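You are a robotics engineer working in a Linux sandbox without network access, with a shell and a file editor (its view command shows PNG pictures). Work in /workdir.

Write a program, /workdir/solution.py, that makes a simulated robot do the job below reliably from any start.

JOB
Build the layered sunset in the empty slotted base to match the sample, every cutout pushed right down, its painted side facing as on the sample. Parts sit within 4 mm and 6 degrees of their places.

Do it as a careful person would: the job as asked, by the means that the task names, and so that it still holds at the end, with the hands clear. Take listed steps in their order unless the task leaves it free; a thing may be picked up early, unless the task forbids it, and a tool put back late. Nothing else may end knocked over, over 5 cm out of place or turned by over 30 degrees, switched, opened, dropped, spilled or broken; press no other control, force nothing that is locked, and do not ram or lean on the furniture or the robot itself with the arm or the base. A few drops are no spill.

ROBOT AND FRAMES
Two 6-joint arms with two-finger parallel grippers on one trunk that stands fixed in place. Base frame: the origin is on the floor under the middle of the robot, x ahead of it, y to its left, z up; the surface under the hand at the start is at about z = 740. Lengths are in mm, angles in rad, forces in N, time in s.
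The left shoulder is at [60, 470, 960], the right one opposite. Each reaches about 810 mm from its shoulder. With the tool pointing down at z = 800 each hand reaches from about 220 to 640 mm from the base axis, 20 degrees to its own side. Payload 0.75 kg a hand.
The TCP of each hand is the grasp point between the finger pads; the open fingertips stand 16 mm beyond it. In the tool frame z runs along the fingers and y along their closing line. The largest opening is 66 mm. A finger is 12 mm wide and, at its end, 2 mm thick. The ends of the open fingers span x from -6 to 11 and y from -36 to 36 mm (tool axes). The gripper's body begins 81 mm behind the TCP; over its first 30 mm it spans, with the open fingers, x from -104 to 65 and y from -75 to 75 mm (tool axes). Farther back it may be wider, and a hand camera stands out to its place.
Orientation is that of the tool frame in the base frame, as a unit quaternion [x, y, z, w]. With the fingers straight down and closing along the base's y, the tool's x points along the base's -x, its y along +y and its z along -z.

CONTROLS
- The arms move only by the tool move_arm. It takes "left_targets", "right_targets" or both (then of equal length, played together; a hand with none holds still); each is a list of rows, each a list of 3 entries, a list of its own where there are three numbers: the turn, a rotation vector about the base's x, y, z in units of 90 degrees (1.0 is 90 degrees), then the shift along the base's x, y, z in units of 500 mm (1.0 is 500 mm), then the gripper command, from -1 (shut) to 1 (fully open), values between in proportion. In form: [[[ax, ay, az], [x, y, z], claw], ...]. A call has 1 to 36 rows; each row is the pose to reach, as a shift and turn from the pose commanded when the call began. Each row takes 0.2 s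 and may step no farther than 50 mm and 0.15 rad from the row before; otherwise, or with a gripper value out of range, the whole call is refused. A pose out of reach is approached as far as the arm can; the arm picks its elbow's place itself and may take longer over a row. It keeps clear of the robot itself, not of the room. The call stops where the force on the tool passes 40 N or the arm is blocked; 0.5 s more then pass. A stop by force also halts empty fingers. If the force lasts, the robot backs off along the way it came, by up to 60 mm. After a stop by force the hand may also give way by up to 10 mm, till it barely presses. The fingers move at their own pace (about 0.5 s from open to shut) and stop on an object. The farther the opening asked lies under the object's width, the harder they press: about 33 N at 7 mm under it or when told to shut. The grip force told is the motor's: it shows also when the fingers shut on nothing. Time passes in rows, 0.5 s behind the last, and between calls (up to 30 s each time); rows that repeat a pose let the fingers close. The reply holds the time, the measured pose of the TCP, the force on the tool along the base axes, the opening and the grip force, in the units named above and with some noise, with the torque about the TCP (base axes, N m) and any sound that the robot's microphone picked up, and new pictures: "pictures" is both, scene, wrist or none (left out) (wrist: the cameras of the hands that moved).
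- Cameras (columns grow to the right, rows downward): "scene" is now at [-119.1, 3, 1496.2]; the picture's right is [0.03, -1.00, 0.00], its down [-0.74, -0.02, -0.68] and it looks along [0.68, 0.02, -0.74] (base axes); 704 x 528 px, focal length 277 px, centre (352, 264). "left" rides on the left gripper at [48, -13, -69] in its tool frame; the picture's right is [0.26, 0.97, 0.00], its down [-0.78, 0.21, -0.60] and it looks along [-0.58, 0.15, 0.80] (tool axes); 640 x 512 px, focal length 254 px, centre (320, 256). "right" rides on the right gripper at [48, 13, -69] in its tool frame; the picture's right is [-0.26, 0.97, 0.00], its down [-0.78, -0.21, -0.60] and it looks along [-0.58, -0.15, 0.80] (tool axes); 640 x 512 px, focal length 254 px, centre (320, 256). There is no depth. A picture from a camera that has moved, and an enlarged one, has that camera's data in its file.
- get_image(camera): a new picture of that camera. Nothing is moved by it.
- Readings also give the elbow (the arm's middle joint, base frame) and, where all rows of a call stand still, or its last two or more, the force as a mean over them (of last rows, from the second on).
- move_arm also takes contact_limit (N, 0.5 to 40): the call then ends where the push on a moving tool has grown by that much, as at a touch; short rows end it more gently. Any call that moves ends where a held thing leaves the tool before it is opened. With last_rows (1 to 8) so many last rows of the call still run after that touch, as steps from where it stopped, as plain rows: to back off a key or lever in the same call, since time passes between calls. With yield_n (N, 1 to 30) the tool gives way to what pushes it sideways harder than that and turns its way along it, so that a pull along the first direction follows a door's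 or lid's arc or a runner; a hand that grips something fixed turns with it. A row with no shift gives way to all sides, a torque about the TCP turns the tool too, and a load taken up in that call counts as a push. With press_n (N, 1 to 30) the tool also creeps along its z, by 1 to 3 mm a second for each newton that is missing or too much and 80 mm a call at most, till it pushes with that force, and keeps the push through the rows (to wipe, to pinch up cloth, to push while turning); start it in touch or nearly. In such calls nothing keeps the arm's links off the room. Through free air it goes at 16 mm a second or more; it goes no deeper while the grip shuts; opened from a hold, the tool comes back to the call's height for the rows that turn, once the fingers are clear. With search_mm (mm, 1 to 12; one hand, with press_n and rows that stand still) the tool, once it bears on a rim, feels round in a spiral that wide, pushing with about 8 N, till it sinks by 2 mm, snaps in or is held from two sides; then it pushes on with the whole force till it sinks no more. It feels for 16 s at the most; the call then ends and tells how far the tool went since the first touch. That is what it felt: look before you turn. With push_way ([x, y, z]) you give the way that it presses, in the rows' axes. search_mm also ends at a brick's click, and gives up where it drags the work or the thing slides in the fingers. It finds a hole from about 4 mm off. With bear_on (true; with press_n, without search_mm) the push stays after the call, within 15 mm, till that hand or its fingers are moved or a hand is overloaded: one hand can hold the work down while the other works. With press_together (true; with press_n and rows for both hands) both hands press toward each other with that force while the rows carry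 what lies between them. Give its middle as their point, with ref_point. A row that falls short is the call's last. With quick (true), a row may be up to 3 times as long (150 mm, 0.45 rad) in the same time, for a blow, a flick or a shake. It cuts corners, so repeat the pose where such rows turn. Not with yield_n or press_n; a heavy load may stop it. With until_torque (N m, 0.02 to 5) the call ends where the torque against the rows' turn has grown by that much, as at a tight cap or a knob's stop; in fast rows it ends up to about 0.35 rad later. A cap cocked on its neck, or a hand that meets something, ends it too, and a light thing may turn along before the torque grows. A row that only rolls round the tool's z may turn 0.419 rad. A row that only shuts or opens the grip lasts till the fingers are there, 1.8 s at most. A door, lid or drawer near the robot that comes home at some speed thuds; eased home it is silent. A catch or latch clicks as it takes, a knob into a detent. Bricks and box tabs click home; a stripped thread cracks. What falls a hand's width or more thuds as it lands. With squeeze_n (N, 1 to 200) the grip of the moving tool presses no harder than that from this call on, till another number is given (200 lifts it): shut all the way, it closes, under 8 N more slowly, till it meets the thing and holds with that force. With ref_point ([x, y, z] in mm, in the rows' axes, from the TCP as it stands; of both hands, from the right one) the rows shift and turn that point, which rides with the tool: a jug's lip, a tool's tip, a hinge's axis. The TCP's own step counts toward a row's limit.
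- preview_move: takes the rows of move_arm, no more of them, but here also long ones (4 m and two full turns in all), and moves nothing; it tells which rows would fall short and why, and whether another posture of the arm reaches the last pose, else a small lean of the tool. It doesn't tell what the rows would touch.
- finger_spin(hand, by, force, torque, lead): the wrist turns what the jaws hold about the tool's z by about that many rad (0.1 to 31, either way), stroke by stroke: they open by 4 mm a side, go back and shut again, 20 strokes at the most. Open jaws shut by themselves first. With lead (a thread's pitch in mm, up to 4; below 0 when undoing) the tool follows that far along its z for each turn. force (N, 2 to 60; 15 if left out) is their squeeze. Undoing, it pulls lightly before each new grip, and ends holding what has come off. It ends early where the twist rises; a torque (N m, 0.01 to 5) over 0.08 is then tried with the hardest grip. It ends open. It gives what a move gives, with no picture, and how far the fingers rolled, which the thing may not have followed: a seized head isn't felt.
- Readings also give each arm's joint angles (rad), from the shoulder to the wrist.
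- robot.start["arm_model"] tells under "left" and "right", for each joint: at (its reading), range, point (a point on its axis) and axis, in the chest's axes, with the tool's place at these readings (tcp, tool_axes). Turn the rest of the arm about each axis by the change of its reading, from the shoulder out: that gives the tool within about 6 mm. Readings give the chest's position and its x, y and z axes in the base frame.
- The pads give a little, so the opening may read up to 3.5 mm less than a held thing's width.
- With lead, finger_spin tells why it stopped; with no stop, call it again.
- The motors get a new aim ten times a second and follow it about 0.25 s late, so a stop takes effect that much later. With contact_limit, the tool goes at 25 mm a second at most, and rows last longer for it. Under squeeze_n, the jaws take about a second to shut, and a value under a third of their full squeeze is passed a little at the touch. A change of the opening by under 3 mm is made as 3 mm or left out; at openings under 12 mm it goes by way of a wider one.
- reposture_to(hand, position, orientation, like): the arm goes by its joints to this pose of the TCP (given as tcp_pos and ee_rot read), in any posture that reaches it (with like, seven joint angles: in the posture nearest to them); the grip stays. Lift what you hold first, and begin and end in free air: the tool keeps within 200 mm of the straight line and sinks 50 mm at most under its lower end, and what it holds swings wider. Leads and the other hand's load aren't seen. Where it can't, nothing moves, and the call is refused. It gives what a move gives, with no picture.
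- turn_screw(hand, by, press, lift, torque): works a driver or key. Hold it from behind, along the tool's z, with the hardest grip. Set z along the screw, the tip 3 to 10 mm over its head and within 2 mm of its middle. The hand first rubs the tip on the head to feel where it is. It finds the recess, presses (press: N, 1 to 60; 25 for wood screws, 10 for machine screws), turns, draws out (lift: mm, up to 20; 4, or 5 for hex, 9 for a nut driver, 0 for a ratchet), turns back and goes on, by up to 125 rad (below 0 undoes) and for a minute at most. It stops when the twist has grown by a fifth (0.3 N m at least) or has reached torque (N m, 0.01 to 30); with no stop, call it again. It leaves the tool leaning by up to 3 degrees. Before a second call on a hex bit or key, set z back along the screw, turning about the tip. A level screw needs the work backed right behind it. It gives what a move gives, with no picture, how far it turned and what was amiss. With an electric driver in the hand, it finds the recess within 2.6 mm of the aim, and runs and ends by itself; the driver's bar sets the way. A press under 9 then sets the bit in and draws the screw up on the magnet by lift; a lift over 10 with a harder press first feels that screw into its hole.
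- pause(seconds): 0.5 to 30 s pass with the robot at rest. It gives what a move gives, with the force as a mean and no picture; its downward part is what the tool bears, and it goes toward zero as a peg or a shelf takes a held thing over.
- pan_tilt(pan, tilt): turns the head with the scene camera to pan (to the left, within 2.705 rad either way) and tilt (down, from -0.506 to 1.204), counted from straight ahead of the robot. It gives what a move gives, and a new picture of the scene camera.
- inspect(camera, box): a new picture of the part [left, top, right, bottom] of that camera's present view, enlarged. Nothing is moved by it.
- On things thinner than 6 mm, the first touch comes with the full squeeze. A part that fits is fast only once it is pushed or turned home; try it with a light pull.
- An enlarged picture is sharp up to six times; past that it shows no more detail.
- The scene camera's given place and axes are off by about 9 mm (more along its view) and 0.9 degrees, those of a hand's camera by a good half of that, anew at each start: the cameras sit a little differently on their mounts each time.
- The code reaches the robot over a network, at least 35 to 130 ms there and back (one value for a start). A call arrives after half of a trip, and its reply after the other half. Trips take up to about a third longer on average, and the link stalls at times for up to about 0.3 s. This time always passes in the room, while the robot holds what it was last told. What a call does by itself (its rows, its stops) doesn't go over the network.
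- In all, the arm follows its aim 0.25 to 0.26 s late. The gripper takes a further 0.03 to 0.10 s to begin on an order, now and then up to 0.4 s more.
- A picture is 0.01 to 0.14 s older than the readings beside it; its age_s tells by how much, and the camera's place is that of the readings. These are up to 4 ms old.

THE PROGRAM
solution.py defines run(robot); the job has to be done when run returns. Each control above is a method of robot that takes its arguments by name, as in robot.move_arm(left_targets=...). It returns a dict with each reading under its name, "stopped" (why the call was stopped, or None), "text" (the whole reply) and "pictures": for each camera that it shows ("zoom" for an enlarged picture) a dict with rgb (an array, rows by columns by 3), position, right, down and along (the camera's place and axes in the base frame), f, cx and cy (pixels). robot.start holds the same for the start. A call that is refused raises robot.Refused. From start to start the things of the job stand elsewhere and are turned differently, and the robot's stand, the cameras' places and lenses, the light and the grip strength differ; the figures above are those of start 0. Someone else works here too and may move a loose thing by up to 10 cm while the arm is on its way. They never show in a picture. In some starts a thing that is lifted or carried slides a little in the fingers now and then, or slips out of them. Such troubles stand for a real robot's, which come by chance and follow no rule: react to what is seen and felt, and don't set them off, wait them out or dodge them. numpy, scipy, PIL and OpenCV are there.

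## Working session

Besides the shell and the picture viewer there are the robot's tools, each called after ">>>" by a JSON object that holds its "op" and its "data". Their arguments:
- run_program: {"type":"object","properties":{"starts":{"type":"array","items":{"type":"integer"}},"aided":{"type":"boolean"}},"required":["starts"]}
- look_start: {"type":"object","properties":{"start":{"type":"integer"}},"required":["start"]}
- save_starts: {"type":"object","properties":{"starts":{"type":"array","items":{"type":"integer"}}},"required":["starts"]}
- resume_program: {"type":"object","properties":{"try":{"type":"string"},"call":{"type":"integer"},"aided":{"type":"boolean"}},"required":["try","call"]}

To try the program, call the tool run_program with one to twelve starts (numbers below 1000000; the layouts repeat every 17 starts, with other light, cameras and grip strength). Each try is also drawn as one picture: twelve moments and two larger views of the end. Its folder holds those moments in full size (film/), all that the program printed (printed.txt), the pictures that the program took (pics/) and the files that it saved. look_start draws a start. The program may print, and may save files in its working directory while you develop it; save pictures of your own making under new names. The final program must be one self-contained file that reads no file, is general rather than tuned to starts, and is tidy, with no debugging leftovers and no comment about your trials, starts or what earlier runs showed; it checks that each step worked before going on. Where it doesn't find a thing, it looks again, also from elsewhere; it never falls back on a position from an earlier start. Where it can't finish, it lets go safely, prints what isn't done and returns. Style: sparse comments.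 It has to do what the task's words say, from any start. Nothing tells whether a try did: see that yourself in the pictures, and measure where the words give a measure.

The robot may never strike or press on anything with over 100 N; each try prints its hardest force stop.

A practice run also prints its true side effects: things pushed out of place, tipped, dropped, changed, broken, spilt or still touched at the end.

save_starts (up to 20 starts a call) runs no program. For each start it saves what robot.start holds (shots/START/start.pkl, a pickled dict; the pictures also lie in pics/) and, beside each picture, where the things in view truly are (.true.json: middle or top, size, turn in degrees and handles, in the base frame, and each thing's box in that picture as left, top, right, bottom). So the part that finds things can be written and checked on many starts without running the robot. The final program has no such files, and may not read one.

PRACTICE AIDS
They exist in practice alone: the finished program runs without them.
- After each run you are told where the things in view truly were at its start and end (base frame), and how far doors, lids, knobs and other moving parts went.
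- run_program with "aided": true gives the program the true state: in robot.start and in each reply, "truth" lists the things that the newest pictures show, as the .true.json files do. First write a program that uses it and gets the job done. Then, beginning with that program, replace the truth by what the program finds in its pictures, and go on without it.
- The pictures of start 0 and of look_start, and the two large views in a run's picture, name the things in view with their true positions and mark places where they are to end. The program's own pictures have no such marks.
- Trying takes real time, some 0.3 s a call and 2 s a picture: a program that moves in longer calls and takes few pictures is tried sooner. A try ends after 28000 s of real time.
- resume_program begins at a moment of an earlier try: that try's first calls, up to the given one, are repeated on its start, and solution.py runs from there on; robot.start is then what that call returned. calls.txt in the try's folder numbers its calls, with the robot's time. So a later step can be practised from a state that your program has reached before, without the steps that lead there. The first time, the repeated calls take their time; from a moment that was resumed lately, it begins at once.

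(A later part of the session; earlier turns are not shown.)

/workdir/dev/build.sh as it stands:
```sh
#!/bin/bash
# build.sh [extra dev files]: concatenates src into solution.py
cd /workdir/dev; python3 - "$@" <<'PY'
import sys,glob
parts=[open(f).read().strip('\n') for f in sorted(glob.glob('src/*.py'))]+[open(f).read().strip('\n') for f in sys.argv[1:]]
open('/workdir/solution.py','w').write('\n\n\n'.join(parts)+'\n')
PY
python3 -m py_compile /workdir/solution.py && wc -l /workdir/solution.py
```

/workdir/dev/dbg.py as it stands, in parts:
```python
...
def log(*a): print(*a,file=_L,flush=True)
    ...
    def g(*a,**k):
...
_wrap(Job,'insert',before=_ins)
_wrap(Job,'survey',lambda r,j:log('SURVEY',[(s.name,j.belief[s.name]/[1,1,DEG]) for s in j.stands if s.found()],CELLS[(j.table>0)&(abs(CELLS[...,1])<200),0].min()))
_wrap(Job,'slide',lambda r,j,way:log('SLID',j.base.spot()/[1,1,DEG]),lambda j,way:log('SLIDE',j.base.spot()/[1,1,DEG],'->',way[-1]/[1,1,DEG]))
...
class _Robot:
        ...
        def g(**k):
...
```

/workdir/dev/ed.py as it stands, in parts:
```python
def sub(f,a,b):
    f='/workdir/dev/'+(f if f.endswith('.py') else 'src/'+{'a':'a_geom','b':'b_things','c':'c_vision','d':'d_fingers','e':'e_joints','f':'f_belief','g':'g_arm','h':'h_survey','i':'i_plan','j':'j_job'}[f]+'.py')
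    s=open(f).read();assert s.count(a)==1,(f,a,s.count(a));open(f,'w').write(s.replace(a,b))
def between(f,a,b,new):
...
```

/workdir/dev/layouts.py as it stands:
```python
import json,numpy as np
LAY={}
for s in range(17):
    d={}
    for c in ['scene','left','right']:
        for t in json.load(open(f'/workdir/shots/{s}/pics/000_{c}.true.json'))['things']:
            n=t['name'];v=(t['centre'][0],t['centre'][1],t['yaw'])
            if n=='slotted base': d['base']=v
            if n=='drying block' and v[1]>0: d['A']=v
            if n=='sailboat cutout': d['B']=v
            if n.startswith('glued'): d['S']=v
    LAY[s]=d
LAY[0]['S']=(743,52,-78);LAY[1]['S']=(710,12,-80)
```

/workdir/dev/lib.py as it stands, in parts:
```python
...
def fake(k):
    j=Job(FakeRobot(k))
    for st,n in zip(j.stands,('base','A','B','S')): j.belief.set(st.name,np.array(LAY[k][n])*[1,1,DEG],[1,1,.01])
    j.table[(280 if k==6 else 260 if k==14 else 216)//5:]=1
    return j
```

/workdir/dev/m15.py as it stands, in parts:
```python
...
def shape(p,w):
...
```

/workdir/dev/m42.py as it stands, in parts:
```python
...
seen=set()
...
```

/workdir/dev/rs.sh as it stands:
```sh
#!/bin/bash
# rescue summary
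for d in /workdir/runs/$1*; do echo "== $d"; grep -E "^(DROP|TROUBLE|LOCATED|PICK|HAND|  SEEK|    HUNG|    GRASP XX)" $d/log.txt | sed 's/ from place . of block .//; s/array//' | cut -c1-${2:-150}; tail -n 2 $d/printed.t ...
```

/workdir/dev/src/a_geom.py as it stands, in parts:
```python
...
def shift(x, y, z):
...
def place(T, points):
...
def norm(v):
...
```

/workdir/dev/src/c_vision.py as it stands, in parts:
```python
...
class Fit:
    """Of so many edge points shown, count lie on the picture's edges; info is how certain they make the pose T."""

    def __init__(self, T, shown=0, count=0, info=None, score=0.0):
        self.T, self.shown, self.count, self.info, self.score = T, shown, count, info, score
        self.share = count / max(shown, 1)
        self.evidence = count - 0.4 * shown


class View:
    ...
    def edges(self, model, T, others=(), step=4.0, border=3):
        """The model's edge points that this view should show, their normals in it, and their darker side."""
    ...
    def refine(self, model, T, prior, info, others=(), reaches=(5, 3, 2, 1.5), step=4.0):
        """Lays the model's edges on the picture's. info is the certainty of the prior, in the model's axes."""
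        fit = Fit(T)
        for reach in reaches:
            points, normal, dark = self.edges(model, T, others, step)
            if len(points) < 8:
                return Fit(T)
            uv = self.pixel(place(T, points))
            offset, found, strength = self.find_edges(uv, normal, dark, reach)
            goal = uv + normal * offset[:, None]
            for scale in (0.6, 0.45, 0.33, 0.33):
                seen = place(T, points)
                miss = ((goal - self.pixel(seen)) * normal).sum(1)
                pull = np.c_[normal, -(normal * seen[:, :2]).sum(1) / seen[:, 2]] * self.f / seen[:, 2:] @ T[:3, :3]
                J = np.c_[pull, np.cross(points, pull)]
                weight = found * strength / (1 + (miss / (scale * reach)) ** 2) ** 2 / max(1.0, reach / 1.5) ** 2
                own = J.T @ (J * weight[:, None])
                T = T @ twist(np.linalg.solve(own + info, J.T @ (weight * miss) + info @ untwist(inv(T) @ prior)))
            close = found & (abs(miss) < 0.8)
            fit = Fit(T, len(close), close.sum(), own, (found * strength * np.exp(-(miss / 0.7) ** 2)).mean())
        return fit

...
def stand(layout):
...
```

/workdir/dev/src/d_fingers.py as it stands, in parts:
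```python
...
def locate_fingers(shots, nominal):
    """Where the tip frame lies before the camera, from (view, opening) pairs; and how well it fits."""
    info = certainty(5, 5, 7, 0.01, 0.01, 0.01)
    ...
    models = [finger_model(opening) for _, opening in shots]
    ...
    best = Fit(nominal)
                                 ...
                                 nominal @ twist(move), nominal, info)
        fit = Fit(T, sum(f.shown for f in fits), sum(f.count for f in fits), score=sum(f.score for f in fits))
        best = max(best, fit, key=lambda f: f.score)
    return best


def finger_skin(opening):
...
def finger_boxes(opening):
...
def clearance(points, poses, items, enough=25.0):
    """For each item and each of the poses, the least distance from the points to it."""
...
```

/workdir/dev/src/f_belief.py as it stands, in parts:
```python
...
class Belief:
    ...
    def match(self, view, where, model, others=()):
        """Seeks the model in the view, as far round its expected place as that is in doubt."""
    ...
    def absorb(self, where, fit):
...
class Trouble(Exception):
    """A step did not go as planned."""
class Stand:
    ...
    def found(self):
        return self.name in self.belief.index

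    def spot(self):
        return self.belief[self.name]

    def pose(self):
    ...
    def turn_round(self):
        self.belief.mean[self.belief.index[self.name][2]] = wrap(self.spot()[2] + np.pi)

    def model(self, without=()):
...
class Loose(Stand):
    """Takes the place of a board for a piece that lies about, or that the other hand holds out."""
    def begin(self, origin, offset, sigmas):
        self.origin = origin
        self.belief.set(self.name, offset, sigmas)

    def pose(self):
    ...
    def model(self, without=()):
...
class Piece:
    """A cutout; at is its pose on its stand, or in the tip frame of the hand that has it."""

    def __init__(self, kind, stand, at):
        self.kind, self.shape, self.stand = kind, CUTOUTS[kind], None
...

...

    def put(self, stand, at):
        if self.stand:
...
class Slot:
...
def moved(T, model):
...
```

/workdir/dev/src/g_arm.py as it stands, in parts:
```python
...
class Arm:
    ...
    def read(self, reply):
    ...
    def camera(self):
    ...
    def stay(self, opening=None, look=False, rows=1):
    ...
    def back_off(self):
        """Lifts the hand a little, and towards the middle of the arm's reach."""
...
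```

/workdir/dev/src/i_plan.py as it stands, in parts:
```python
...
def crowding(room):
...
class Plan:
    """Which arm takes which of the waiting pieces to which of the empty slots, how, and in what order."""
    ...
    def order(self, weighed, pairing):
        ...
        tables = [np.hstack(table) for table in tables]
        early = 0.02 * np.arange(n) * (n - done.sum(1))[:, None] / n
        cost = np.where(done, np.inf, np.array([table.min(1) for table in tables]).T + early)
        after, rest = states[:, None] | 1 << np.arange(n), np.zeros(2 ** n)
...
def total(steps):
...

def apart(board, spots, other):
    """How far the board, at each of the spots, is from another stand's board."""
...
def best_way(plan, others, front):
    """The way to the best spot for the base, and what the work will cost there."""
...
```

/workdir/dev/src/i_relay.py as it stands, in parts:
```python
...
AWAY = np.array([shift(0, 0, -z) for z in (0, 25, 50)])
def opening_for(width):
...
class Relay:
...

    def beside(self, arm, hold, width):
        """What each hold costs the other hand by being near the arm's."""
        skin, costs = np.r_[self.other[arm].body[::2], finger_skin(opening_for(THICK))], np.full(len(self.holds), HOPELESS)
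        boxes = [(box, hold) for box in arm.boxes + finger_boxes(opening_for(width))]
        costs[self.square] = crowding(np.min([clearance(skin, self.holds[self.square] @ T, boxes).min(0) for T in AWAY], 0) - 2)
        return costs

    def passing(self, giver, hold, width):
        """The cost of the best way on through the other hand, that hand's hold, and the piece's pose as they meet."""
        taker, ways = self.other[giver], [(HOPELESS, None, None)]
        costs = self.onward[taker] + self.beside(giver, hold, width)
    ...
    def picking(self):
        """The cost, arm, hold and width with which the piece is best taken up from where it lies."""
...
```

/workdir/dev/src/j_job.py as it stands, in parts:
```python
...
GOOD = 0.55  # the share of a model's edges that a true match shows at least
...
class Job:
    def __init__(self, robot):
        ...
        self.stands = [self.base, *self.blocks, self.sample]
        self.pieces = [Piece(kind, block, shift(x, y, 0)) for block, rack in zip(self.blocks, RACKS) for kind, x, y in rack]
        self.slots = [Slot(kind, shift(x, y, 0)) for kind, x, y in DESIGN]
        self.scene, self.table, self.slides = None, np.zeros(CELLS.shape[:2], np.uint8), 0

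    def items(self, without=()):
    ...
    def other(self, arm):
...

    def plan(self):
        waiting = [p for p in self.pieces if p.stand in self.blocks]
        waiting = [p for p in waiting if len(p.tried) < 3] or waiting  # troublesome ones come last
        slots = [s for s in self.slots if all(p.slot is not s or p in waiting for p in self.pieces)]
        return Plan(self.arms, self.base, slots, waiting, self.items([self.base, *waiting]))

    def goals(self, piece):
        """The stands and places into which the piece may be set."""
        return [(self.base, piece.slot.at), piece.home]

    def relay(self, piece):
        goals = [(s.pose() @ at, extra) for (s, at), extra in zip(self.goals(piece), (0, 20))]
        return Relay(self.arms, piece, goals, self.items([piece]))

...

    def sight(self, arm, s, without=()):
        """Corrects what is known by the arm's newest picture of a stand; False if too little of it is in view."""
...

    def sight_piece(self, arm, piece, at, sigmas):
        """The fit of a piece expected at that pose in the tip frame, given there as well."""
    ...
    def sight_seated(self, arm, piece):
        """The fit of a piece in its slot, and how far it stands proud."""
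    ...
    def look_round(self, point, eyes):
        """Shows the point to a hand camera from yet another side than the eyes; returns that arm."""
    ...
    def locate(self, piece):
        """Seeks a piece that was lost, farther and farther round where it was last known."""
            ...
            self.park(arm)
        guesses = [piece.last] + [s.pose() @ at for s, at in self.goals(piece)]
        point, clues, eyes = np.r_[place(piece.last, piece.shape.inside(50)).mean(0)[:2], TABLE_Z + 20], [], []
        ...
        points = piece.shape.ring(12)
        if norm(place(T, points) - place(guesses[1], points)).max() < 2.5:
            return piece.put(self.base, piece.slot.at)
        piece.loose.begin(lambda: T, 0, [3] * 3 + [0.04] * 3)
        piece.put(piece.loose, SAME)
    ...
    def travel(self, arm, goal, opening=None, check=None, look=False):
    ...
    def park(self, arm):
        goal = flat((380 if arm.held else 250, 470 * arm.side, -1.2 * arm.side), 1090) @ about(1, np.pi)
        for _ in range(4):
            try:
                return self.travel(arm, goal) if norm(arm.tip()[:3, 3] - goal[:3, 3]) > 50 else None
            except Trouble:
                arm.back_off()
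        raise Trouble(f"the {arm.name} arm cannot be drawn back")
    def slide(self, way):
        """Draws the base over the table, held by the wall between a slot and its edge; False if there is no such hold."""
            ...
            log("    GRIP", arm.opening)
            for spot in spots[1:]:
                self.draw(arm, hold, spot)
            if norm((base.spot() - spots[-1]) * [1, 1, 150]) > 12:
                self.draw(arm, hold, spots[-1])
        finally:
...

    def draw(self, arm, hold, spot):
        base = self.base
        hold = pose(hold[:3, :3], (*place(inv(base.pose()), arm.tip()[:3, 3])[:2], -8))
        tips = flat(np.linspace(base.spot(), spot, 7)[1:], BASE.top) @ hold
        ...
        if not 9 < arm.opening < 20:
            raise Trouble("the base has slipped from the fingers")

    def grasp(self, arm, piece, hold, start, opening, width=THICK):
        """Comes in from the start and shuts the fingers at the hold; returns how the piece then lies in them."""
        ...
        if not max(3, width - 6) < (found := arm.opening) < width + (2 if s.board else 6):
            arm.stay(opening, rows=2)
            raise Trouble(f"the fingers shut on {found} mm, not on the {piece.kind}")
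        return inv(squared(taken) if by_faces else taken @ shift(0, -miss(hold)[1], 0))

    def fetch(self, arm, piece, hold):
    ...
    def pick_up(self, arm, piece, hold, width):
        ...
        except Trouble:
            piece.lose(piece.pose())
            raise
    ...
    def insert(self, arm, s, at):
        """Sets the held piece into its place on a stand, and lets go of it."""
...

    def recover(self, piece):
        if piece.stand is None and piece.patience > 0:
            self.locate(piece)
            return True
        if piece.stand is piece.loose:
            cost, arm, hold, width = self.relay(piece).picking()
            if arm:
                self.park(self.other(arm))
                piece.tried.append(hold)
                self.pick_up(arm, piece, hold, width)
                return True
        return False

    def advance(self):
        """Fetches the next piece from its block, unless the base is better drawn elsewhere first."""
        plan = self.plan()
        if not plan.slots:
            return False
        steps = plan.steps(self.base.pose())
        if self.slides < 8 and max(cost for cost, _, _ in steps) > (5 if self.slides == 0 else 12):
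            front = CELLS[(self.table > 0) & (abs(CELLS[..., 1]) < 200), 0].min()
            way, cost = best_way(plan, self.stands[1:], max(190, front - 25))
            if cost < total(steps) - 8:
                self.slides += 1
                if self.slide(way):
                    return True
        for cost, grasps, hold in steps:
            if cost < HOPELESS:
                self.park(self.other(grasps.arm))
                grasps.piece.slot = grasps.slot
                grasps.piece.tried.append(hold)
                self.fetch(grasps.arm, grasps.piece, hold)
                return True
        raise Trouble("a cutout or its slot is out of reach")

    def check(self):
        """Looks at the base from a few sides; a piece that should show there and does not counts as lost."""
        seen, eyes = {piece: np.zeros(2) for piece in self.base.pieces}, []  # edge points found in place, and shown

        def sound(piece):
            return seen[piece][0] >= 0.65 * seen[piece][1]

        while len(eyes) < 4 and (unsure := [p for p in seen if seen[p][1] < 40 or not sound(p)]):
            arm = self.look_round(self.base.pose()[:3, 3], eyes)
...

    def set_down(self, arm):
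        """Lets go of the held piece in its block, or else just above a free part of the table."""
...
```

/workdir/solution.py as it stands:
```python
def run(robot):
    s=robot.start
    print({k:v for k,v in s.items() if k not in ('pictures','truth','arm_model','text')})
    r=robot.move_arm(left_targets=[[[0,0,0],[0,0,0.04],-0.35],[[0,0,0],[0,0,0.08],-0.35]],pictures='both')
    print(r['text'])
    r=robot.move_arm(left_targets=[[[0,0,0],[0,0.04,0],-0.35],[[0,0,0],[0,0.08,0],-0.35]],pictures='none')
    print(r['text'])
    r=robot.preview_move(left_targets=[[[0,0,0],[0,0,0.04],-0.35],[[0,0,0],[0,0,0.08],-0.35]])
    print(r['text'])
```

```bash
cd /workdir/dev; cat > /tmp/e.py <<'EOF'
import sys,re; sys.path.insert(0,'/workdir/dev')
from ed import *
# stands are their own keys
p='/workdir/dev/src/j_job.py';s=open(p).read()
s=re.sub(r'belief\.(set|loosen)\((s|base)\.name,',r'belief.\1(\2,',s);open(p,'w').write(s)
sub('f','return self.name in self.belief.index','return self in self.belief.index')
sub('f','return self.belief[self.name]','return self.belief[self]')
sub('f','self.belief.index[self.name][2]','self.belief.index[self][2]')
sub('f','self.belief.set(self.name, offset, sigmas)','self.belief.set(self, offset, sigmas)')
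sub('dbg.py','j.belief[s.name]','j.belief[s]')
between('f','    def __init__(self, kind, stand, at):','    def put(self','''    def __init__(self, kind, stand, at, slot):
        self.kind, self.shape, self.stand = kind, CUTOUTS[kind], None
        self.home, self.slot, self.taken = (stand, at), slot, None
        self.tried, self.tries = [], 0  # the holds taken on it, and the deliveries begun with the last
        self.loose, self.in_the_way = Loose(kind, None, stand.belief), False
        self.last, self.patience = None, 10  # its pose when it was last lost, and how much more it is sought
        self.put(stand, at)

    def lose(self, last=None):
        if last is not None or self.stand:
            self.last = self.pose() if last is None else last
        self.put(None, None)

''')
sub('c','''    """Of so many edge points shown, count lie on the picture's edges; info is how certain they make the pose T."""

    def __init__(self, T, shown=0, count=0, info=None, score=0.0):
        self.T, self.shown, self.count, self.info, self.score = T, shown, count, info, score
        self.share = count / max(shown, 1)
        self.evidence = count - 0.4 * shown
''','''    """Of the edge points shown, the close ones lie on the picture's edges; info is how certain they make the pose T."""

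    def __init__(self, T, points=np.zeros((0, 3)), close=np.zeros(0, bool), info=None, score=0.0):
        self.T, self.points, self.close, self.info, self.score = T, points, close, info, score
        self.shown, self.count = len(close), close.sum()
        self.share = self.count / max(self.shown, 1)
        self.evidence = self.count - 0.4 * self.shown
''')
sub('c','''            close = found & (abs(miss) < 0.8)
            fit = Fit(T, len(close), close.sum(), own, (found * strength * np.exp(-(miss / 0.7) ** 2)).mean())''',
'''            fit = Fit(T, points, found & (abs(miss) < 0.8), own, (found * strength * np.exp(-(miss / 0.7) ** 2)).mean())''')
sub('d','fit = Fit(T, sum(f.shown for f in fits), sum(f.count for f in fits), score=sum(f.score for f in fits))',
 'fit = Fit(T, close=np.concatenate([f.close for f in fits]), score=sum(f.score for f in fits))')
sub('j','''        self.pieces = [Piece(kind, block, shift(x, y, 0)) for block, rack in zip(self.blocks, RACKS) for kind, x, y in rack]
        self.slots = [Slot(kind, shift(x, y, 0)) for kind, x, y in DESIGN]
''','''        self.slots, self.pieces = [Slot(kind, shift(x, y, 0)) for kind, x, y in DESIGN], []
        for block, rack in zip(self.blocks, RACKS):
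            for kind, x, y in rack:
                slot = next(s for s in self.slots if s.kind == kind and all(p.slot is not s for p in self.pieces))
                self.pieces.append(Piece(kind, block, shift(x, y, 0), slot))
''')
between('j','    def plan(self):','    def relay(self','''    def plan(self):
        waiting = [p for p in self.pieces if p.stand in self.blocks]
        slots = [s for s in self.slots if any(p.slot is s for p in waiting)]
        return Plan(self.arms, self.base, slots, waiting, self.items([self.base, *waiting]))

    def places(self, piece):
        """The stands and places that take the piece."""
        return [(self.base, piece.slot.at), piece.home]

    def goals(self, piece):
        return [piece.home] if piece.in_the_way else self.places(piece)

''')
sub('i','''        early = 0.02 * np.arange(n) * (n - done.sum(1))[:, None] / n
''','''        troublesome = np.array([len(self.waiting[k].tried) > 2 for k in pairing])
        early = (0.02 * np.arange(n) + 10 * troublesome) * (n - done.sum(1))[:, None] / n
''')
between('j','    def sight(self, arm, s, without=()):','    def sight_piece','''    def sight(self, arm, s):
        """Corrects what is known by the arm's newest picture of a stand, if enough of it is in view."""
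        def where():
            return inv(arm.camera()) @ s.pose()

        others = self.items([s]) + self.other(arm).items() + ([(arm.held.shape, arm.tip() @ arm.held.at)] if arm.held else [])
        others = moved(inv(s.pose()), others)
        if len(arm.view.edges(s.model(), where(), others)[0]) < (60 if s.board else 25):
            return
        fit = self.belief.match(arm.view, where, s.model(), others)
        parts = {p: p.shape.gap(place(inv(p.at), fit.points)) < 0.5 for p in s.pieces}
        log("      parts", {p.kind: "%.2f/%d" % (fit.close[on].mean(), on.sum()) for p, on in parts.items() if on.sum() > 40 and fit.close[on].mean() < 0.4})
        faint = next((p for p, on in parts.items() if 40 < on.sum() < len(on) - 40 and fit.close[on].mean() < 0.25), None)
        rest = fit.close[~parts[faint]] if faint else fit.close
        if rest.sum() <= GOOD * len(rest):
            raise Trouble(f"the {s.name} is not where it was")
        self.belief.absorb(where, fit)
        if faint and self.sight_seated(arm, faint)[0].share < 0.45:
            faint.lose()
            raise Trouble(f"the {faint.kind} is gone from the {s.name}")

''')
sub('j','guesses = [piece.last] + [s.pose() @ at for s, at in self.goals(piece)]','guesses = [piece.last] + [s.pose() @ at for s, at in self.places(piece)]')
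sub('j','''        if norm(place(T, points) - place(guesses[1], points)).max() < 2.5:
            return piece.put(self.base, piece.slot.at)
''','''        for s, at in self.places(piece):
            if norm(place(T, points) - place(s.pose() @ at, points)).max() < 2.5:
                return piece.put(s, at)
''')
sub('j','''            arm.stay(opening, rows=2)
            raise Trouble(f"the fingers shut''','''            arm.stay(opening, rows=2)
            if s.board:
                piece.lose()
            raise Trouble(f"the fingers shut''')
p='/workdir/dev/src/j_job.py';s=open(p).read()
s=s.replace('piece.lose(piece.pose())','piece.lose()');open(p,'w').write(s)
between('j','    def recover(self, piece):','    def check(self):','''    def recover(self, piece):
        if piece.stand is None and piece.patience > 0:
            self.locate(piece)
            return True
        return piece.stand is piece.loose and self.take_up(piece)

    def take_up(self, piece):
        cost, arm, hold, width = self.relay(piece).picking()
        if arm:
            self.park(self.other(arm))
            piece.tried.append(hold)
            self.pick_up(arm, piece, hold, width)
        return arm is not None

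    def advance(self):
        """Fetches the next piece from its block, unless the base is better drawn elsewhere first."""
        plan = self.plan()
        if not plan.slots:
            return False
        steps = plan.steps(self.base.pose())
        if self.slides < 8 and worst(steps) > (5 if self.slides == 0 else 12):
            front = CELLS[(self.table > 0) & (abs(CELLS[..., 1]) < 200), 0].min()
            way, cost = best_way(plan, self.stands[1:], max(190, front - 25))
            if cost < total(steps) - 8:
                self.slides += 1
                if self.slide(way):
                    return True
        for cost, grasps, hold in steps:
            if cost < HOPELESS:
                piece, twin = grasps.piece, next(p for p in self.pieces if p.slot is grasps.slot)
                twin.slot, piece.slot, piece.in_the_way = piece.slot, grasps.slot, False
                self.park(self.other(grasps.arm))
                piece.tried.append(hold)
                self.fetch(grasps.arm, piece, hold)
                return True
        return self.make_room()

    def make_room(self):
        """Takes a tall piece out of the base again, if only that lets the others in."""
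        for piece in sorted(self.base.pieces, key=lambda p: -p.shape.high[2])[:4]:
            piece.put(*piece.home)
            piece.in_the_way = worst(self.plan().steps(self.base.pose())) < HOPELESS
            piece.put(self.base, piece.slot.at)
            if piece.in_the_way and self.take_up(piece):
                return True
            piece.in_the_way = False
        raise Trouble("a cutout or its slot is out of reach")

''')
sub('i','''def apart(board''','''def worst(steps):
    return max(cost for cost, _, _ in steps)


def apart(board''')
between('j','        while len(eyes) < 4 and (unsure','    def set_down','''        while len(eyes) < 4 and (unsure := [p for p in self.base.pieces if seen[p][1] < 40 or not sound(p)]):
            arm = self.look_round(self.base.pose()[:3, 3], eyes)
            for piece in filter(lambda p: p.stand, unsure):
                fit, proud = self.sight_seated(arm, piece)
                log("    CHECK", piece.kind, "%.2f/%d %.1f" % (fit.share, fit.shown, proud))
                seen[piece] += fit.count * (abs(proud) < 2.5), fit.shown
        if lost := [p for p in seen if not p.stand or seen[p][1] > 25 and not sound(p)]:
            for piece in lost:
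                piece.lose()
            raise Trouble("not in place: " + ", ".join(p.kind for p in lost))

''')
# hands clear of each other as either comes or goes
between('src/i_relay.py','    def beside(self','    def passing','''    def beside(self, arm, hold, width):
        """What each hold costs the other hand by being near the arm's, as either hand comes or goes."""
        skin, costs = np.r_[self.other[arm].body[::2], finger_skin(opening_for(THICK))], np.full(len(self.holds), HOPELESS)
        boxes = [(box, hold) for box in arm.boxes + finger_boxes(opening_for(width))]
        rooms = [clearance(skin, self.holds[self.square] @ T, boxes).min(0) for T in AWAY]
        rooms += [clearance(skin, self.holds[self.square], [(box, hold @ T) for box in arm.boxes]).min(0) for T in AWAY[1:]]
        costs[self.square] = crowding(np.min(rooms, 0) - 2)
        return costs

''')
sub('j','''        for _ in range(4):
            try:
                return self.travel(arm, goal) if norm(arm.tip()[:3, 3] - goal[:3, 3]) > 50 else None
            except Trouble:
                arm.back_off()''','''        for attempt in range(7):
            try:
                return self.travel(arm, goal) if norm(arm.tip()[:3, 3] - goal[:3, 3]) > 50 else None
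            except Trouble:
                (arm if attempt < 3 else self.other(arm)).back_off()''')
# a base that sticks is let go
sub('j','''            for spot in spots[1:]:
                self.draw(arm, hold, spot)
            if norm((base.spot() - spots[-1]) * [1, 1, 150]) > 12:
                self.draw(arm, hold, spots[-1])''','''            if all(self.draw(arm, hold, spot) for spot in spots[1:]) and norm((base.spot() - spots[-1]) * [1, 1, 150]) > 12:
                self.draw(arm, hold, spots[-1])''')
sub('j','''    def draw(self, arm, hold, spot):
''','''    def draw(self, arm, hold, spot):
        """Draws the held base on to the spot; False if it sticks."""
''')
sub('j','''            raise Trouble("the base has slipped from the fingers")
''','''            raise Trouble("the base has slipped from the fingers")
        return norm(arm.reply[arm.name + "_force"][:2]) < 17 and abs(base.spot()[2] - spot[2]) < 10 * DEG
''')
EOF
python3 /tmp/e.py && cat x7.py && cat m42.py | head -20; python3 m42.py | tail -15
```

```text
# ======== DEV: lets go of some pieces on the way, to practise picking them up
_insert=Job.insert;_S={}
NDROP=3;ALWAYS=('sky',)
def insert(j,arm,s,at):
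    if not _S:
        _S['rng']=rng=np.random.default_rng(int(abs(j.robot.start['left_tcp_pos'][0]*10+j.robot.start['right_tcp_pos'][1]*100)));_S['n']=0;_S['k']=set(rng.choice(11,NDROP,replace=False).tolist())
    rng=_S['rng'];piece=arm.held
    if piece.last is None and piece.tries==1:
        _S['n']+=1
        if _S['n']-1 in _S['k'] or piece.kind in ALWAYS:
            goal=s.pose()@at@shift(0,0,32)@inv(piece.at)
            over,down=route(arm,goal,arm.opening,j.items()+j.other(arm).items())
            path=over+down;k=int(rng.integers(5,len(path)-2))
            arm.follow(path[:k]);arm.follow(path[k:k+2],OPEN);log('DROP',piece.kind,k,len(path))
            arm.stay(0,rows=4)
            return
    return _insert(j,arm,s,at)
Job.insert=insert
import glob,re,numpy as np
def arr(s): return np.array(s.strip('[]').replace(',',' ').split(),float)
def near(s): return s[0]-130*abs(np.cos(np.radians(s[2])))-73*abs(np.sin(np.radians(s[2])))
seen=set()
for f in sorted(glob.glob('/workdir/runs/03[1-9]*/log.txt')):
    t=open(f).read();n=0
    for m in re.finditer(r'SLIDE (\[.*?\]) -> (\[.*?\])\n((?:.*\n)*?)SLID (\[.*?\])',t):
        n+=1;a,b,c=arr(m[1]),arr(m[2]),arr(m[4])
        d=re.findall(r'draw lag (\[.*?\]) \[.*?\] \[.*?\] ([\d.]+) (\[.*?\])',m[3])
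        if not d: continue
        F=max(np.linalg.norm(arr(x[2])[:2]) for x in d);lag=max(abs(arr(x[0])[2]) for x in d);w=max(float(x[1]) for x in d)
        if n>1 or F>11 or lag>7: print(f.split('/')[3],n,'near %.0f -> %.0f'%(near(a),near(b)),'turn %.0f'%(b[2]-a[2]),'F %.0f lag %.0f w %.1f'%(F,lag,w),'STOP'*('TROUBLE' in m[3]))
        seen.add((f,n))
print(len(seen))
031_start104 1 near 330 -> 214 turn -30 F 8 lag 8 w 18.6 STOP
035_start7 2 near 327 -> 218 turn 20 F 9 lag 1 w 13.6 
035_start8 2 near 396 -> 200 turn 0 F 11 lag 0 w 13.6 
036_start8 1 near 455 -> 189 turn 0 F 13 lag 3 w 13.6 
039_start13 2 near 184 -> 185 turn 20 F 21 lag 10 w 15.2 STOP
039_start13 3 near 197 -> 197 turn 20 F 9 lag 8 w 15.0 
45
```

```bash
cd /workdir/dev; sed -i 's/abs(base.spot()\[2\] - spot\[2\]) < 10 \* DEG/abs(base.spot()[2] - spot[2]) < 9 * DEG/' src/j_job.py; ./build.sh dbg.py x7.py; python3 -m pyflakes ../solution.py 2>/dev/null | head; python3 - <<'EOF'
from lib import *
j=fake(10)
t=time.time();p=j.plan();st=p.steps(j.base.pose());print([(round(c,1),g and g.piece.kind) for c,g,h in st],time.time()-t)
t=time.time();r=j.relay(j.pieces[2]);print(time.time()-t)
EOF
```

```text
2331 /workdir/solution.pyTraceback (most recent call last):
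  File "<stdin>", line 3, in <module>
  File "/workdir/dev/src/j_job.py", line 36, in plan
    return Plan(self.arms, self.base, slots, waiting, self.items([self.base, *waiting]))
  File "/workdir/dev/src/i_plan.py", line 101, in __init__
    self.grasps = [Grasps(arm, p, s, self) for s in slots for p in waiting if p.kind == s.kind for arm in arms]
                   ~~~~~~^^^^^^^^^^^^^^^^^
  File "/workdir/dev/src/i_plan.py", line 56, in __init__
    costs += strain(arm.stretch(piece.pose() @ LIFTS[-1] @ holds)) + unwise(arm, piece, holds)
                                ~~~~~~~~~~^^
  File "/workdir/dev/src/f_belief.py", line 146, in pose
    return self.stand.pose() @ self.at
           ~~~~~~~~~~~~~~~^^
  File "/workdir/dev/src/f_belief.py", line 96, in pose
    return flat(self.spot(), self.board.top)
                ~~~~~~~~~^^
  File "/workdir/dev/src/f_belief.py", line 93, in spot
    return self.belief[self]
           ~~~~~~~~~~~^^^^^^
  File "/workdir/dev/src/f_belief.py", line 11, in __getitem__
    return self.mean[self.index[name]]
                     ~~~~~~~~~~^^^^^^
KeyError: <lib.Stand object at 0x7f89a64a6d50>
```

```bash
cd /workdir/dev; sed -i 's/j.belief.set(st.name,/j.belief.set(st,/' lib.py; python3 - <<'EOF'
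from lib import *
j=fake(10)
t=time.time();p=j.plan();st=p.steps(j.base.pose());print([(round(c,1),g and g.piece.kind) for c,g,h in st],time.time()-t)
t=time.time();r=j.relay(j.pieces[2]);print(time.time()-t)
EOF
```

```text
[(np.float64(2.6), 'wave'), (np.float64(1.8), 'short pine'), (np.float64(4.7), 'lighthouse'), (np.float64(5.3), 'hill'), (np.float64(50.0), None), (np.float64(3.8), 'sailboat'), (np.float64(50.0), None), (np.float64(0.6), 'cloud'), (np.float64(1.2), 'sky'), (np.float64(0.4), 'tall pine'), (np.float64(50.0), None)] 1.474534511566162
0.7643063068389893
```

>>> {"op": "run_program", "data": {"starts": [0,10,12,13], "aided": true}}

```text
start 0: the program ran to its end; ended at 1277 s after 458 calls; force stops 0; side effects: none; picture: runs/042_start0/film.png
truly, at the start (base frame, mm): slotted base middle [442.0, -63.0, 752.0], turned -15.0 degrees; sky panel middle [484.0, 275.0, 828.0], turned -96.0 degrees; lighthouse cutout middle [439.0, 375.0, 793.0], turned -96.0 degrees; cloud cutout middle [430.0, 291.0, 804.0], turned -96.0 degrees; tall pine cutout middle [420.0, 196.0, 791.0], turned -96.0 degrees; hill cutout middle [380.0, 341.0, 773.0], turned -96.0 degrees; short pine cutout middle [366.0, 207.0, 779.0], turned -96.0 degrees; mountain cutout middle [550.0, -345.0, 788.0], turned -87.0 degrees; sun cutout middle [490.0, -258.0, 804.0], turned -87.0 degrees; sailboat cutout middle [495.0, -348.0, 788.0], turned -87.0 degrees; cloud cutout middle [499.0, -437.0, 804.0], turned -87.0 degrees; wave cutout middle [440.0, -350.0, 763.0], turned -87.0 degrees; drying block middle [429.0, 281.0, 750.0], turned -96.0 degrees; drying block middle [495.0, -348.0, 750.0], turned -87.0 degrees
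truly, at the end (base frame, mm): slotted base middle [326.0, -39.0, 752.0], turned -47.0 degrees; sky panel middle [368.0, -1.0, 832.0], turned -47.0 degrees; lighthouse cutout middle [368.0, -125.0, 797.0], turned -47.0 degrees; cloud cutout middle [301.0, 30.0, 808.0], turned -48.0 degrees; tall pine cutout middle [219.0, -5.0, 795.0], turned -47.0 degrees; hill cutout middle [261.0, -9.0, 777.0], turned -47.0 degrees; short pine cutout middle [254.0, -42.0, 783.0], turned -47.0 degrees; mountain cutout middle [326.0, -39.0, 792.0], turned -47.0 degrees; sun cutout middle [346.0, -20.0, 808.0], turned -47.0 degrees; sailboat cutout middle [323.0, -76.0, 792.0], turned -47.0 degrees; cloud cutout middle [393.0, -70.0, 808.0], turned -47.0 degrees; wave cutout middle [320.0, -115.0, 767.0], turned -47.0 degrees; drying block middle [491.0, -348.0, 750.0], turned -87.0 degrees; drying block middle [425.0, 282.0, 750.0], turned -96.0 degrees
Looking again: the hill has slipped from the fingers
Looking again: the cloud has slipped from the fingers
Looking again: the fingers shut on 0.0 mm, not on the cloud
Looking again: the sky has slipped from the fingers
Looking again: the sky is not where it was
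Looking again: the sky is not where it was
Looking again: the sky is not where it was
Looking again: the sky is not where it was
Looking again: the sky is not where it was
The sunset is built.
calls 458 cpu 319 placed 11 fell ['sky', 'cloud', 'tall pine', 'hill']

start 10: the program ran to its end; ended at 1053 s after 371 calls; force stops 0; side effects: none; picture: runs/042_start10/film.png
truly, at the start (base frame, mm): slotted base middle [427.0, -1.0, 752.0], turned -37.0 degrees; sky panel middle [341.0, 320.0, 828.0], turned -95.0 degrees; lighthouse cutout middle [294.0, 419.0, 793.0], turned -95.0 degrees; cloud cutout middle [287.0, 335.0, 804.0], turned -95.0 degrees; tall pine cutout middle [279.0, 240.0, 791.0], turned -95.0 degrees; hill cutout middle [236.0, 384.0, 773.0], turned -95.0 degrees; short pine cutout middle [225.0, 250.0, 779.0], turned -95.0 degrees; mountain cutout middle [437.0, -347.0, 788.0], turned -110.0 degrees; sun cutout middle [416.0, -244.0, 804.0], turned -110.0 degrees; sailboat cutout middle [385.0, -328.0, 788.0], turned -110.0 degrees; cloud cutout middle [355.0, -413.0, 804.0], turned -110.0 degrees; wave cutout middle [334.0, -310.0, 763.0], turned -110.0 degrees; drying block middle [286.0, 325.0, 750.0], turned -95.0 degrees; drying block middle [385.0, -328.0, 750.0], turned -110.0 degrees
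truly, at the end (base frame, mm): slotted base middle [307.0, -46.0, 752.0], turned -67.0 degrees; sky panel middle [359.0, -25.0, 832.0], turned -67.0 degrees; lighthouse cutout middle [317.0, -141.0, 797.0], turned -67.0 degrees; cloud cutout middle [306.0, 27.0, 808.0], turned -67.0 degrees; tall pine cutout middle [198.0, 162.0, 743.0], turned 22.0 degrees; hill cutout middle [256.0, 4.0, 777.0], turned -68.0 degrees; short pine cutout middle [238.0, -25.0, 783.0], turned -67.0 degrees; mountain cutout middle [307.0, -46.0, 792.0], turned -67.0 degrees; sun cutout middle [333.0, -36.0, 808.0], turned -67.0 degrees; sailboat cutout middle [291.0, -81.0, 792.0], turned -67.0 degrees; cloud cutout middle [359.0, -98.0, 808.0], turned -67.0 degrees; wave cutout middle [275.0, -116.0, 767.0], turned -67.0 degrees; drying block middle [284.0, 325.0, 750.0], turned -94.0 degrees; drying block middle [383.0, -329.0, 750.0], turned -110.0 degrees
Looking again: the cloud has slipped from the fingers
Looking again: the sky has slipped from the fingers
Looking again: the tall pine has slipped from the fingers
Looking again: the tall pine is not to be seen
Looking again: the tall pine is not to be seen
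Not done; missing from the base: tall pine
calls 371 cpu 295 placed 10 fell ['sky', 'cloud', 'tall pine']

start 12: the program ran to its end; ended at 911 s after 350 calls; force stops 0; side effects: none; picture: runs/042_start12/film.png
truly, at the start (base frame, mm): slotted base middle [345.0, 44.0, 752.0], turned -170.0 degrees; sky panel middle [363.0, 348.0, 828.0], turned -73.0 degrees; lighthouse cutout middle [282.0, 423.0, 793.0], turned -73.0 degrees; cloud cutout middle [307.0, 341.0, 804.0], turned -73.0 degrees; tall pine cutout middle [335.0, 250.0, 791.0], turned -73.0 degrees; hill cutout middle [242.0, 368.0, 773.0], turned -73.0 degrees; short pine cutout middle [281.0, 239.0, 779.0], turned -73.0 degrees; mountain cutout middle [476.0, -299.0, 788.0], turned -106.0 degrees; sun cutout middle [449.0, -197.0, 804.0], turned -106.0 degrees; sailboat cutout middle [424.0, -283.0, 788.0], turned -106.0 degrees; cloud cutout middle [399.0, -370.0, 804.0], turned -106.0 degrees; wave cutout middle [371.0, -268.0, 763.0], turned -106.0 degrees; drying block middle [310.0, 332.0, 750.0], turned -73.0 degrees; drying block middle [424.0, -283.0, 750.0], turned -106.0 degrees; glued sunset sample middle [631.0, 139.0, 862.0], turned -102.0 degrees
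truly, at the end (base frame, mm): slotted base middle [344.0, 44.0, 752.0], turned -170.0 degrees; sky panel middle [354.0, -11.0, 832.0], turned -170.0 degrees; lighthouse cutout middle [249.0, 55.0, 797.0], turned -169.0 degrees; cloud cutout middle [416.0, 29.0, 808.0], turned -170.0 degrees; tall pine cutout middle [430.0, 117.0, 795.0], turned -170.0 degrees; hill cutout middle [404.0, 83.0, 777.0], turned -170.0 degrees; short pine cutout middle [379.0, 107.0, 783.0], turned -170.0 degrees; mountain cutout middle [344.0, 44.0, 792.0], turned -170.0 degrees; sun cutout middle [349.0, 16.0, 808.0], turned -170.0 degrees; sailboat cutout middle [313.0, 66.0, 792.0], turned -170.0 degrees; cloud cutout middle [282.0, 4.0, 808.0], turned -170.0 degrees; wave cutout middle [283.0, 89.0, 767.0], turned -170.0 degrees; drying block middle [309.0, 333.0, 750.0], turned -73.0 degrees; drying block middle [422.0, -283.0, 750.0], turned -106.0 degrees
Looking again: the cloud has slipped from the fingers
Looking again: the cloud has slipped from the fingers
Looking again: the sky has slipped from the fingers
Looking again: the tall pine has slipped from the fingers
The sunset is built.
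calls 350 cpu 197 placed 11 fell ['sky', 'cloud', 'tall pine', 'cloud']

start 13: the program ran to its end; ended at 812 s after 311 calls; force stops 0; side effects: none; picture: runs/042_start13/film.png
truly, at the start (base frame, mm): slotted base middle [430.0, 125.0, 752.0], turned 176.0 degrees; sky panel middle [441.0, 447.0, 828.0], turned -64.0 degrees; lighthouse cutout middle [349.0, 508.0, 793.0], turned -64.0 degrees; cloud cutout middle [387.0, 432.0, 804.0], turned -64.0 degrees; tall pine cutout middle [429.0, 347.0, 791.0], turned -64.0 degrees; hill cutout middle [318.0, 448.0, 773.0], turned -64.0 degrees; short pine cutout middle [377.0, 327.0, 779.0], turned -64.0 degrees; mountain cutout middle [443.0, -106.0, 788.0], turned -66.0 degrees; sun cutout middle [357.0, -46.0, 804.0], turned -66.0 degrees; sailboat cutout middle [393.0, -128.0, 788.0], turned -66.0 degrees; cloud cutout middle [429.0, -210.0, 804.0], turned -66.0 degrees; wave cutout middle [343.0, -150.0, 763.0], turned -66.0 degrees; drying block middle [393.0, -128.0, 750.0], turned -66.0 degrees; drying block middle [391.0, 423.0, 750.0], turned -64.0 degrees; glued sunset sample middle [736.0, 80.0, 862.0], turned -81.0 degrees
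truly, at the end (base frame, mm): slotted base middle [341.0, 172.0, 752.0], turned -164.0 degrees; sky panel middle [357.0, 118.0, 832.0], turned -164.0 degrees; lighthouse cutout middle [245.0, 173.0, 797.0], turned -163.0 degrees; cloud cutout middle [414.0, 164.0, 808.0], turned -164.0 degrees; tall pine cutout middle [420.0, 253.0, 795.0], turned -163.0 degrees; hill cutout middle [397.0, 217.0, 777.0], turned -164.0 degrees; short pine cutout middle [369.0, 239.0, 783.0], turned -164.0 degrees; mountain cutout middle [341.0, 172.0, 792.0], turned -164.0 degrees; sun cutout middle [349.0, 145.0, 808.0], turned -164.0 degrees; sailboat cutout middle [309.0, 191.0, 792.0], turned -163.0 degrees; cloud cutout middle [283.0, 126.0, 808.0], turned -164.0 degrees; wave cutout middle [276.0, 211.0, 767.0], turned -164.0 degrees; drying block middle [391.0, 423.0, 750.0], turned -64.0 degrees
Looking again: the hill has slipped from the fingers
Looking again: the sun has slipped from the fingers
Looking again: the sky has slipped from the fingers
Looking again: the tall pine has slipped from the fingers
The sunset is built.
calls 311 cpu 154 placed 11 fell ['sky', 'tall pine', 'hill', 'sun']
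```

```bash
cd /workdir/dev; ./rs.sh 042_start0 130; ./rs.sh 042_start10 130; grep -h "parts {'" ../runs/042*/log.txt | wc -l;  grep -H "parts {'" ../runs/042*/log.txt | sed 's/.*start//; s/.log.txt:  *parts//' | awk '{printf "%s; ", $0} END{print ""}' | cut -c1-3000
```

```text
== /workdir/runs/042_start0
DROP hill 9 36
TROUBLE #110 the hill has slipped from the fingers
  SEEK paint -6.5 ['0.82/133', '0.84/102', '0.87/93'] [410.9 316.4 766.5]
LOCATED #117 hill ('hill', ([398.2, 318.4, 764.8]), 'normal 8')
PICK hill left w 20.0 hold [-26.   3. -10.] z [0.0, 1.0, 0.0] at [392.9 345.6 760.8] down 8 D 328 cpu 46
HAND_OVER from left 19.0
    HUNG [-0.2 -0.1 -0.2 -0.4 -0.3  1.8]
    HUNG [ 0.9  0.4 -0.3  0.3 -0.5 -0.5]
HANDED [34.8, 4.8]
DROP cloud 27 34
TROUBLE #252 the cloud has slipped from the fingers
  SEEK paint 1.8 ['0.91/144', '1.00/167', '0.85/72'] [294.3 106.6 742.8]
LOCATED #260 cloud ('cloud', ([333.6,  86.8, 742.6]), 'normal 1')
PICK cloud left w 52.0 hold [ 0.  3. 84.] z [0.0, 1.0, 0.0] at [258.7 124.7 739.9] down 1 D 400 cpu 112
TROUBLE #266 the fingers shut on 0.0 mm, not on the cloud
  SEEK paint 2.6 ['0.93/170', '0.91/128', '0.94/125'] [325.1 102.1 743. ]
LOCATED #274 cloud ('cloud', ([362.6,  79.1, 743. ]), 'normal 0')
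PICK cloud left w 8.0 hold [-0.   2.9 30.6] z [-0.0, 0.98, 0.21] at [336.5  95.2 740.1] down 12 D 508 cpu 126
HAND_OVER from left 6.7
    HUNG [ 3.1  4.9 -4.6 -0.4  1.5 -0.2]
    HUNG [-1.7  1.9  4.5  0.9 -0.7  0.2]
HANDED [22.8, 5.3]
DROP sky 19 35
TROUBLE #317 the sky has slipped from the fingers
TROUBLE #322 the block 1 is not where it was
TROUBLE #325 the block 1 is not where it was
  SEEK paint 26.6 ['0.99/314', '1.00/262', '0.91/156'] [462.6 172.8 763. ]
LOCATED #325 sky ('sky', ([525.7, 147.5, 763.2]), 'normal 0')
PICK sky left w 28.0 hold [ 80.   -9.1 -14.2] z [-0.0, -0.91, -0.42] at [509.2  68.  754.1] down 25 D 518 cpu 165
TROUBLE #329 the sky is not where it was
TROUBLE #334 the tall pine is gone from the block 1
  SEEK paint 28.5 ['0.97/369', '0.96/239', '0.92/253'] [459.6 171.1 763.4]
LOCATED #336 sky ('sky', ([524.1, 149.7, 763.5]), 'normal 0')
PICK sky left w 28.0 hold [-80.   -9.8 -12.1] z [-0.0, -0.98, -0.21] at [560.8 221.8 753.9] down 12 D 514 cpu 179
TROUBLE #340 the sky is not where it was
  SEEK paint 29.3 ['0.99/325', '1.00/201', '0.95/234'] [458.9 170.5 763.4]
LOCATED #347 sky ('sky', ([523.9, 150.5, 763.5]), 'normal 0')
PICK sky left w 28.0 hold [-80.   -9.1 -14.2] z [-0.0, -0.91, -0.42] at [561.  222.8 754.6] down 25 D 468 cpu 196
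TROUBLE #351 the sky is not where it was
TROUBLE #358 the block 1 is not where it was
  SEEK paint 30.3 ['0.99/321', '0.99/199', '0.98/235'] [458.6 170.3 763.5]
LOCATED #358 sky ('sky', ([523.8, 151. , 763.6]), 'normal 0')
PICK sky left w 28.0 hold [ 80.   -9.8 -12.1] z [-0.0, -0.98, -0.21] at [512.7  70.9 753.6] down 12 D 563 cpu 214
TROUBLE #361 the sky is not where it was
TROUBLE #368 the block 1 is not where it was
  SEEK paint 30.4 ['0.98/318', '1.00/208', '0.98/233'] [457.5 171.  763.5]
LOCATED #368 sky ('sky', ([522.8, 152.1, 763.7]), 'normal 0')
PICK sky left w 28.0 hold [ 80.   -7.7 -16.4] z [-0.0, -0.77, -0.64] at [516.3  70.7 755.8] down 40 D 486 cpu 230
TROUBLE #371 the sky is not where it was
  SEEK paint 29.7 ['0.93/356', '0.97/251', '0.93/258'] [453.1 165.  763.4]
LOCATED #378 sky ('sky', ([520.7, 157.6, 763.5]), 'normal 0')
PICK sky left w 28.0 hold [-80.   -9.8  -7.9] z [0.0, -0.98, 0.21] at [537.3 236.3 753.9] down 12 D 574 cpu 250
HAND_OVER from left 25.2
    HUNG [-0.5 -0.1 -1.3 -0.7 -9.2  0.1]
    HUNG [ -0.7  -0.1  -3.8  -4.8 -11.1  -1.9]
HANDED [40.8, 5.3]
  SEEK paint 3.1 ['0.91/138', '0.97/139', '0.88/150'] [388.3 276.9 763.6]
LOCATED #420 tall pine ('tall pine', ([371. , 251.2, 763.1]), 'normal 1')
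PICK tall pine left w 24.0 hold [ 0.  3. 47.] z [0.0, 1.0, 0.0] at [397.2 290.3 760.8] down 1 D 383 cpu 296
HAND_OVER from left 23.0
    HUNG [ 0.3  2.1 -0.5  0.3 -0.1  2.3]
    HUNG [-1.1 -0.6 -0.1 -0.9 -0.2 -0.4]
HANDED [39.1, 5.0]
The sunset is built.
calls 458 cpu 319 placed 11 fell ['sky', 'cloud', 'tall pine', 'hill']
== /workdir/runs/042_start10
DROP cloud 11 31
TROUBLE #194 the cloud has slipped from the fingers
  SEEK paint 0.6 ['0.97/160', '0.99/131', '0.89/99'] [286.6 336.5 804.3]
LOCATED #201 cloud ('cloud', ([281.5, 336.8, 760.6]), 'normal 83')
DROP sky 15 32
TROUBLE #209 the sky has slipped from the fingers
  SEEK paint 23.3 ['0.98/716', '0.91/581', '0.94/386'] [459.5 332.8 743.5]
LOCATED #216 sky ('sky', ([391.5, 332.3, 743.5]), 'normal 0')
PICK sky left w 28.0 hold [ 80.   3. -10.] z [0.0, 1.0, 0.0] at [382.  252.3 740.4] down 0 D 389 cpu 95
HAND_OVER from left 27.1
    HUNG [ 0.9  1.8 -1.1  0.4  6.6 -0.3]
    HUNG [-0.4  0.1 -0.3  0.2 11.2 -1.1]
HANDED [43.2, 5.3]
PICK cloud left w 6.0 hold [ 0.  0. 81.] z [-0.52, 0.0, -0.86] at [290.8 336.1 841.1] down 32 D 353 cpu 119
DROP tall pine 19 29
TROUBLE #270 the tall pine has slipped from the fingers
  SEEK paint -0.2 ['0.50/19', '0.88/22', '0.96/24'] [249.6  17.4 791.4]
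  SEEK paint -0.3 ['0.90/93', '0.29/28', '0.41/26', '0.38/11'] [320.7   6.1 788.2]
  SEEK paint -0.3 ['0.39/37', '0.79/68', '0.38/22', '0.57/30', '0.45/26'] [312.3  14.1 809.7]
  SEEK paint 0.1 ['0.65/62', '0.50/49', '0.51/33', '0.47/19', '0.51/25', '0.32/10'] [315.   10.9 802.4]
  SEEK paint -0.1 ['0.76/71', '0.42/32', '0.35/19', '0.56/20', '0.38/15', '0.00/0', '0.32/23'] [326.8  -4.3 797.6]
  SEEK paint -0.1 ['0.00/0', '0.86/38', '0.00/0', '0.00/0', '0.74/26', '0.83/38', '0.72/31', '0.00/0'] [ 611.6 -533.1  766.2]
TROUBLE #290 the tall pine is not to be seen
LOCATED #290 tall pine None
  SEEK paint 0.2 ['0.78/67', '0.53/47', '0.59/24'] [322.9   3.7 797.9]
  SEEK paint -0.2 ['0.50/57', '0.71/74', '0.66/33', '0.33/15'] [320.4  20.9 786.8]
  SEEK paint 0.0 ['0.53/50', '0.51/50', '0.48/27', '0.52/26', '0.34/20'] [315.   11.7 808. ]
  SEEK paint -0.1 ['0.81/78', '0.27/25', '0.49/41', '0.50/23', '0.00/0', '0.30/8'] [321.8   1.7 789.1]
  SEEK paint 0.5 ['0.41/35', '0.75/49', '0.68/32', '0.43/9', '0.43/26', '0.00/0', '0.29/15'] [321.5  45.8 777.2]
  SEEK paint 0.8 ['0.83/92', '0.44/44', '0.46/36', '0.43/21', '0.50/7', '0.54/15', '0.48/41', '0.40/25'] [319.8   5.5 789.9]
TROUBLE #310 the tall pine is not to be seen
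LOCATED #310 tall pine None
PICK sky left w 6.0 hold [ 40.   0. 115.] z [0.52, 0.0, -0.86] at [371.1 -60.7 879. ] down 31 D 516 cpu 274
Not done; missing from the base: tall pine
calls 371 cpu 295 placed 10 fell ['sky', 'cloud', 'tall pine']
22
0 {'hill': '0.38/78'}; 0 {'hill': '0.33/72'}; 0 {'tall pine': '0.10/100'}; 0 {'sky': '0.17/182'}; 0 {'tall pine': '0.06/83'}; 0 {'sky': '0.12/141'}; 0 {'sky': '0.40/183'}; 0 {'sky': '0.29/219'}; 0 {'sky': '0.16/91'}; 0 {'short pine': '0.30/96'}; 0 {'short pine': '0.37/101'}; 0 {'short pine': '0.27/91'}; 0 {'short pine': '0.32/117'}; 0 {'short pine': '0.32/129'}; 10 {'sailboat': '0.31/64'}; 10 {'sailboat': '0.39/61', 'cloud': '0.31/160'}; 10 {'short pine': '0.29/80'}; 10 {'short pine': '0.38/95'}; 12 {'cloud': '0.24/256'}; 12 {'cloud': '0.25/104'}; 13 {'cloud': '0.25/102'}; 13 {'cloud': '0.26/43'}; 
```

```bash
cd /workdir/dev; cat ov.py; ls ../runs/042_start10/o2[7-9]*
```

```text
import sys,glob,cv2,numpy as np
d=glob.glob('/workdir/runs/'+sys.argv[1])[0];ims=[]
for n in sys.argv[2:]:
    for f in sorted(glob.glob('%s/o%03d[a-z].jpg'%(d,int(n)))):
        im=cv2.resize(cv2.imread(f),(560,448),interpolation=cv2.INTER_AREA);cv2.putText(im,f.split('/')[-1],(5,20),0,.7,(0,0,255),2);ims.append(im)
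c=3 if len(ims)>4 else 2
while len(ims)%c: ims.append(ims[0]*0)
cv2.imwrite('/workdir/pics/t.png',np.vstack([np.hstack(ims[i:i+c]) for i in range(0,len(ims),c)]))
../runs/042_start10/o275l.jpg
../runs/042_start10/o278r.jpg
../runs/042_start10/o280r.jpg
../runs/042_start10/o283l.jpg
../runs/042_start10/o285l.jpg
../runs/042_start10/o287l.jpg
../runs/042_start10/o290r.jpg
../runs/042_start10/o295l.jpg
../runs/042_start10/o298r.jpg
```

```bash
cd /workdir/dev; python3 ov.py 042_start10 275 278 280 283
```

```text
(no output)
```

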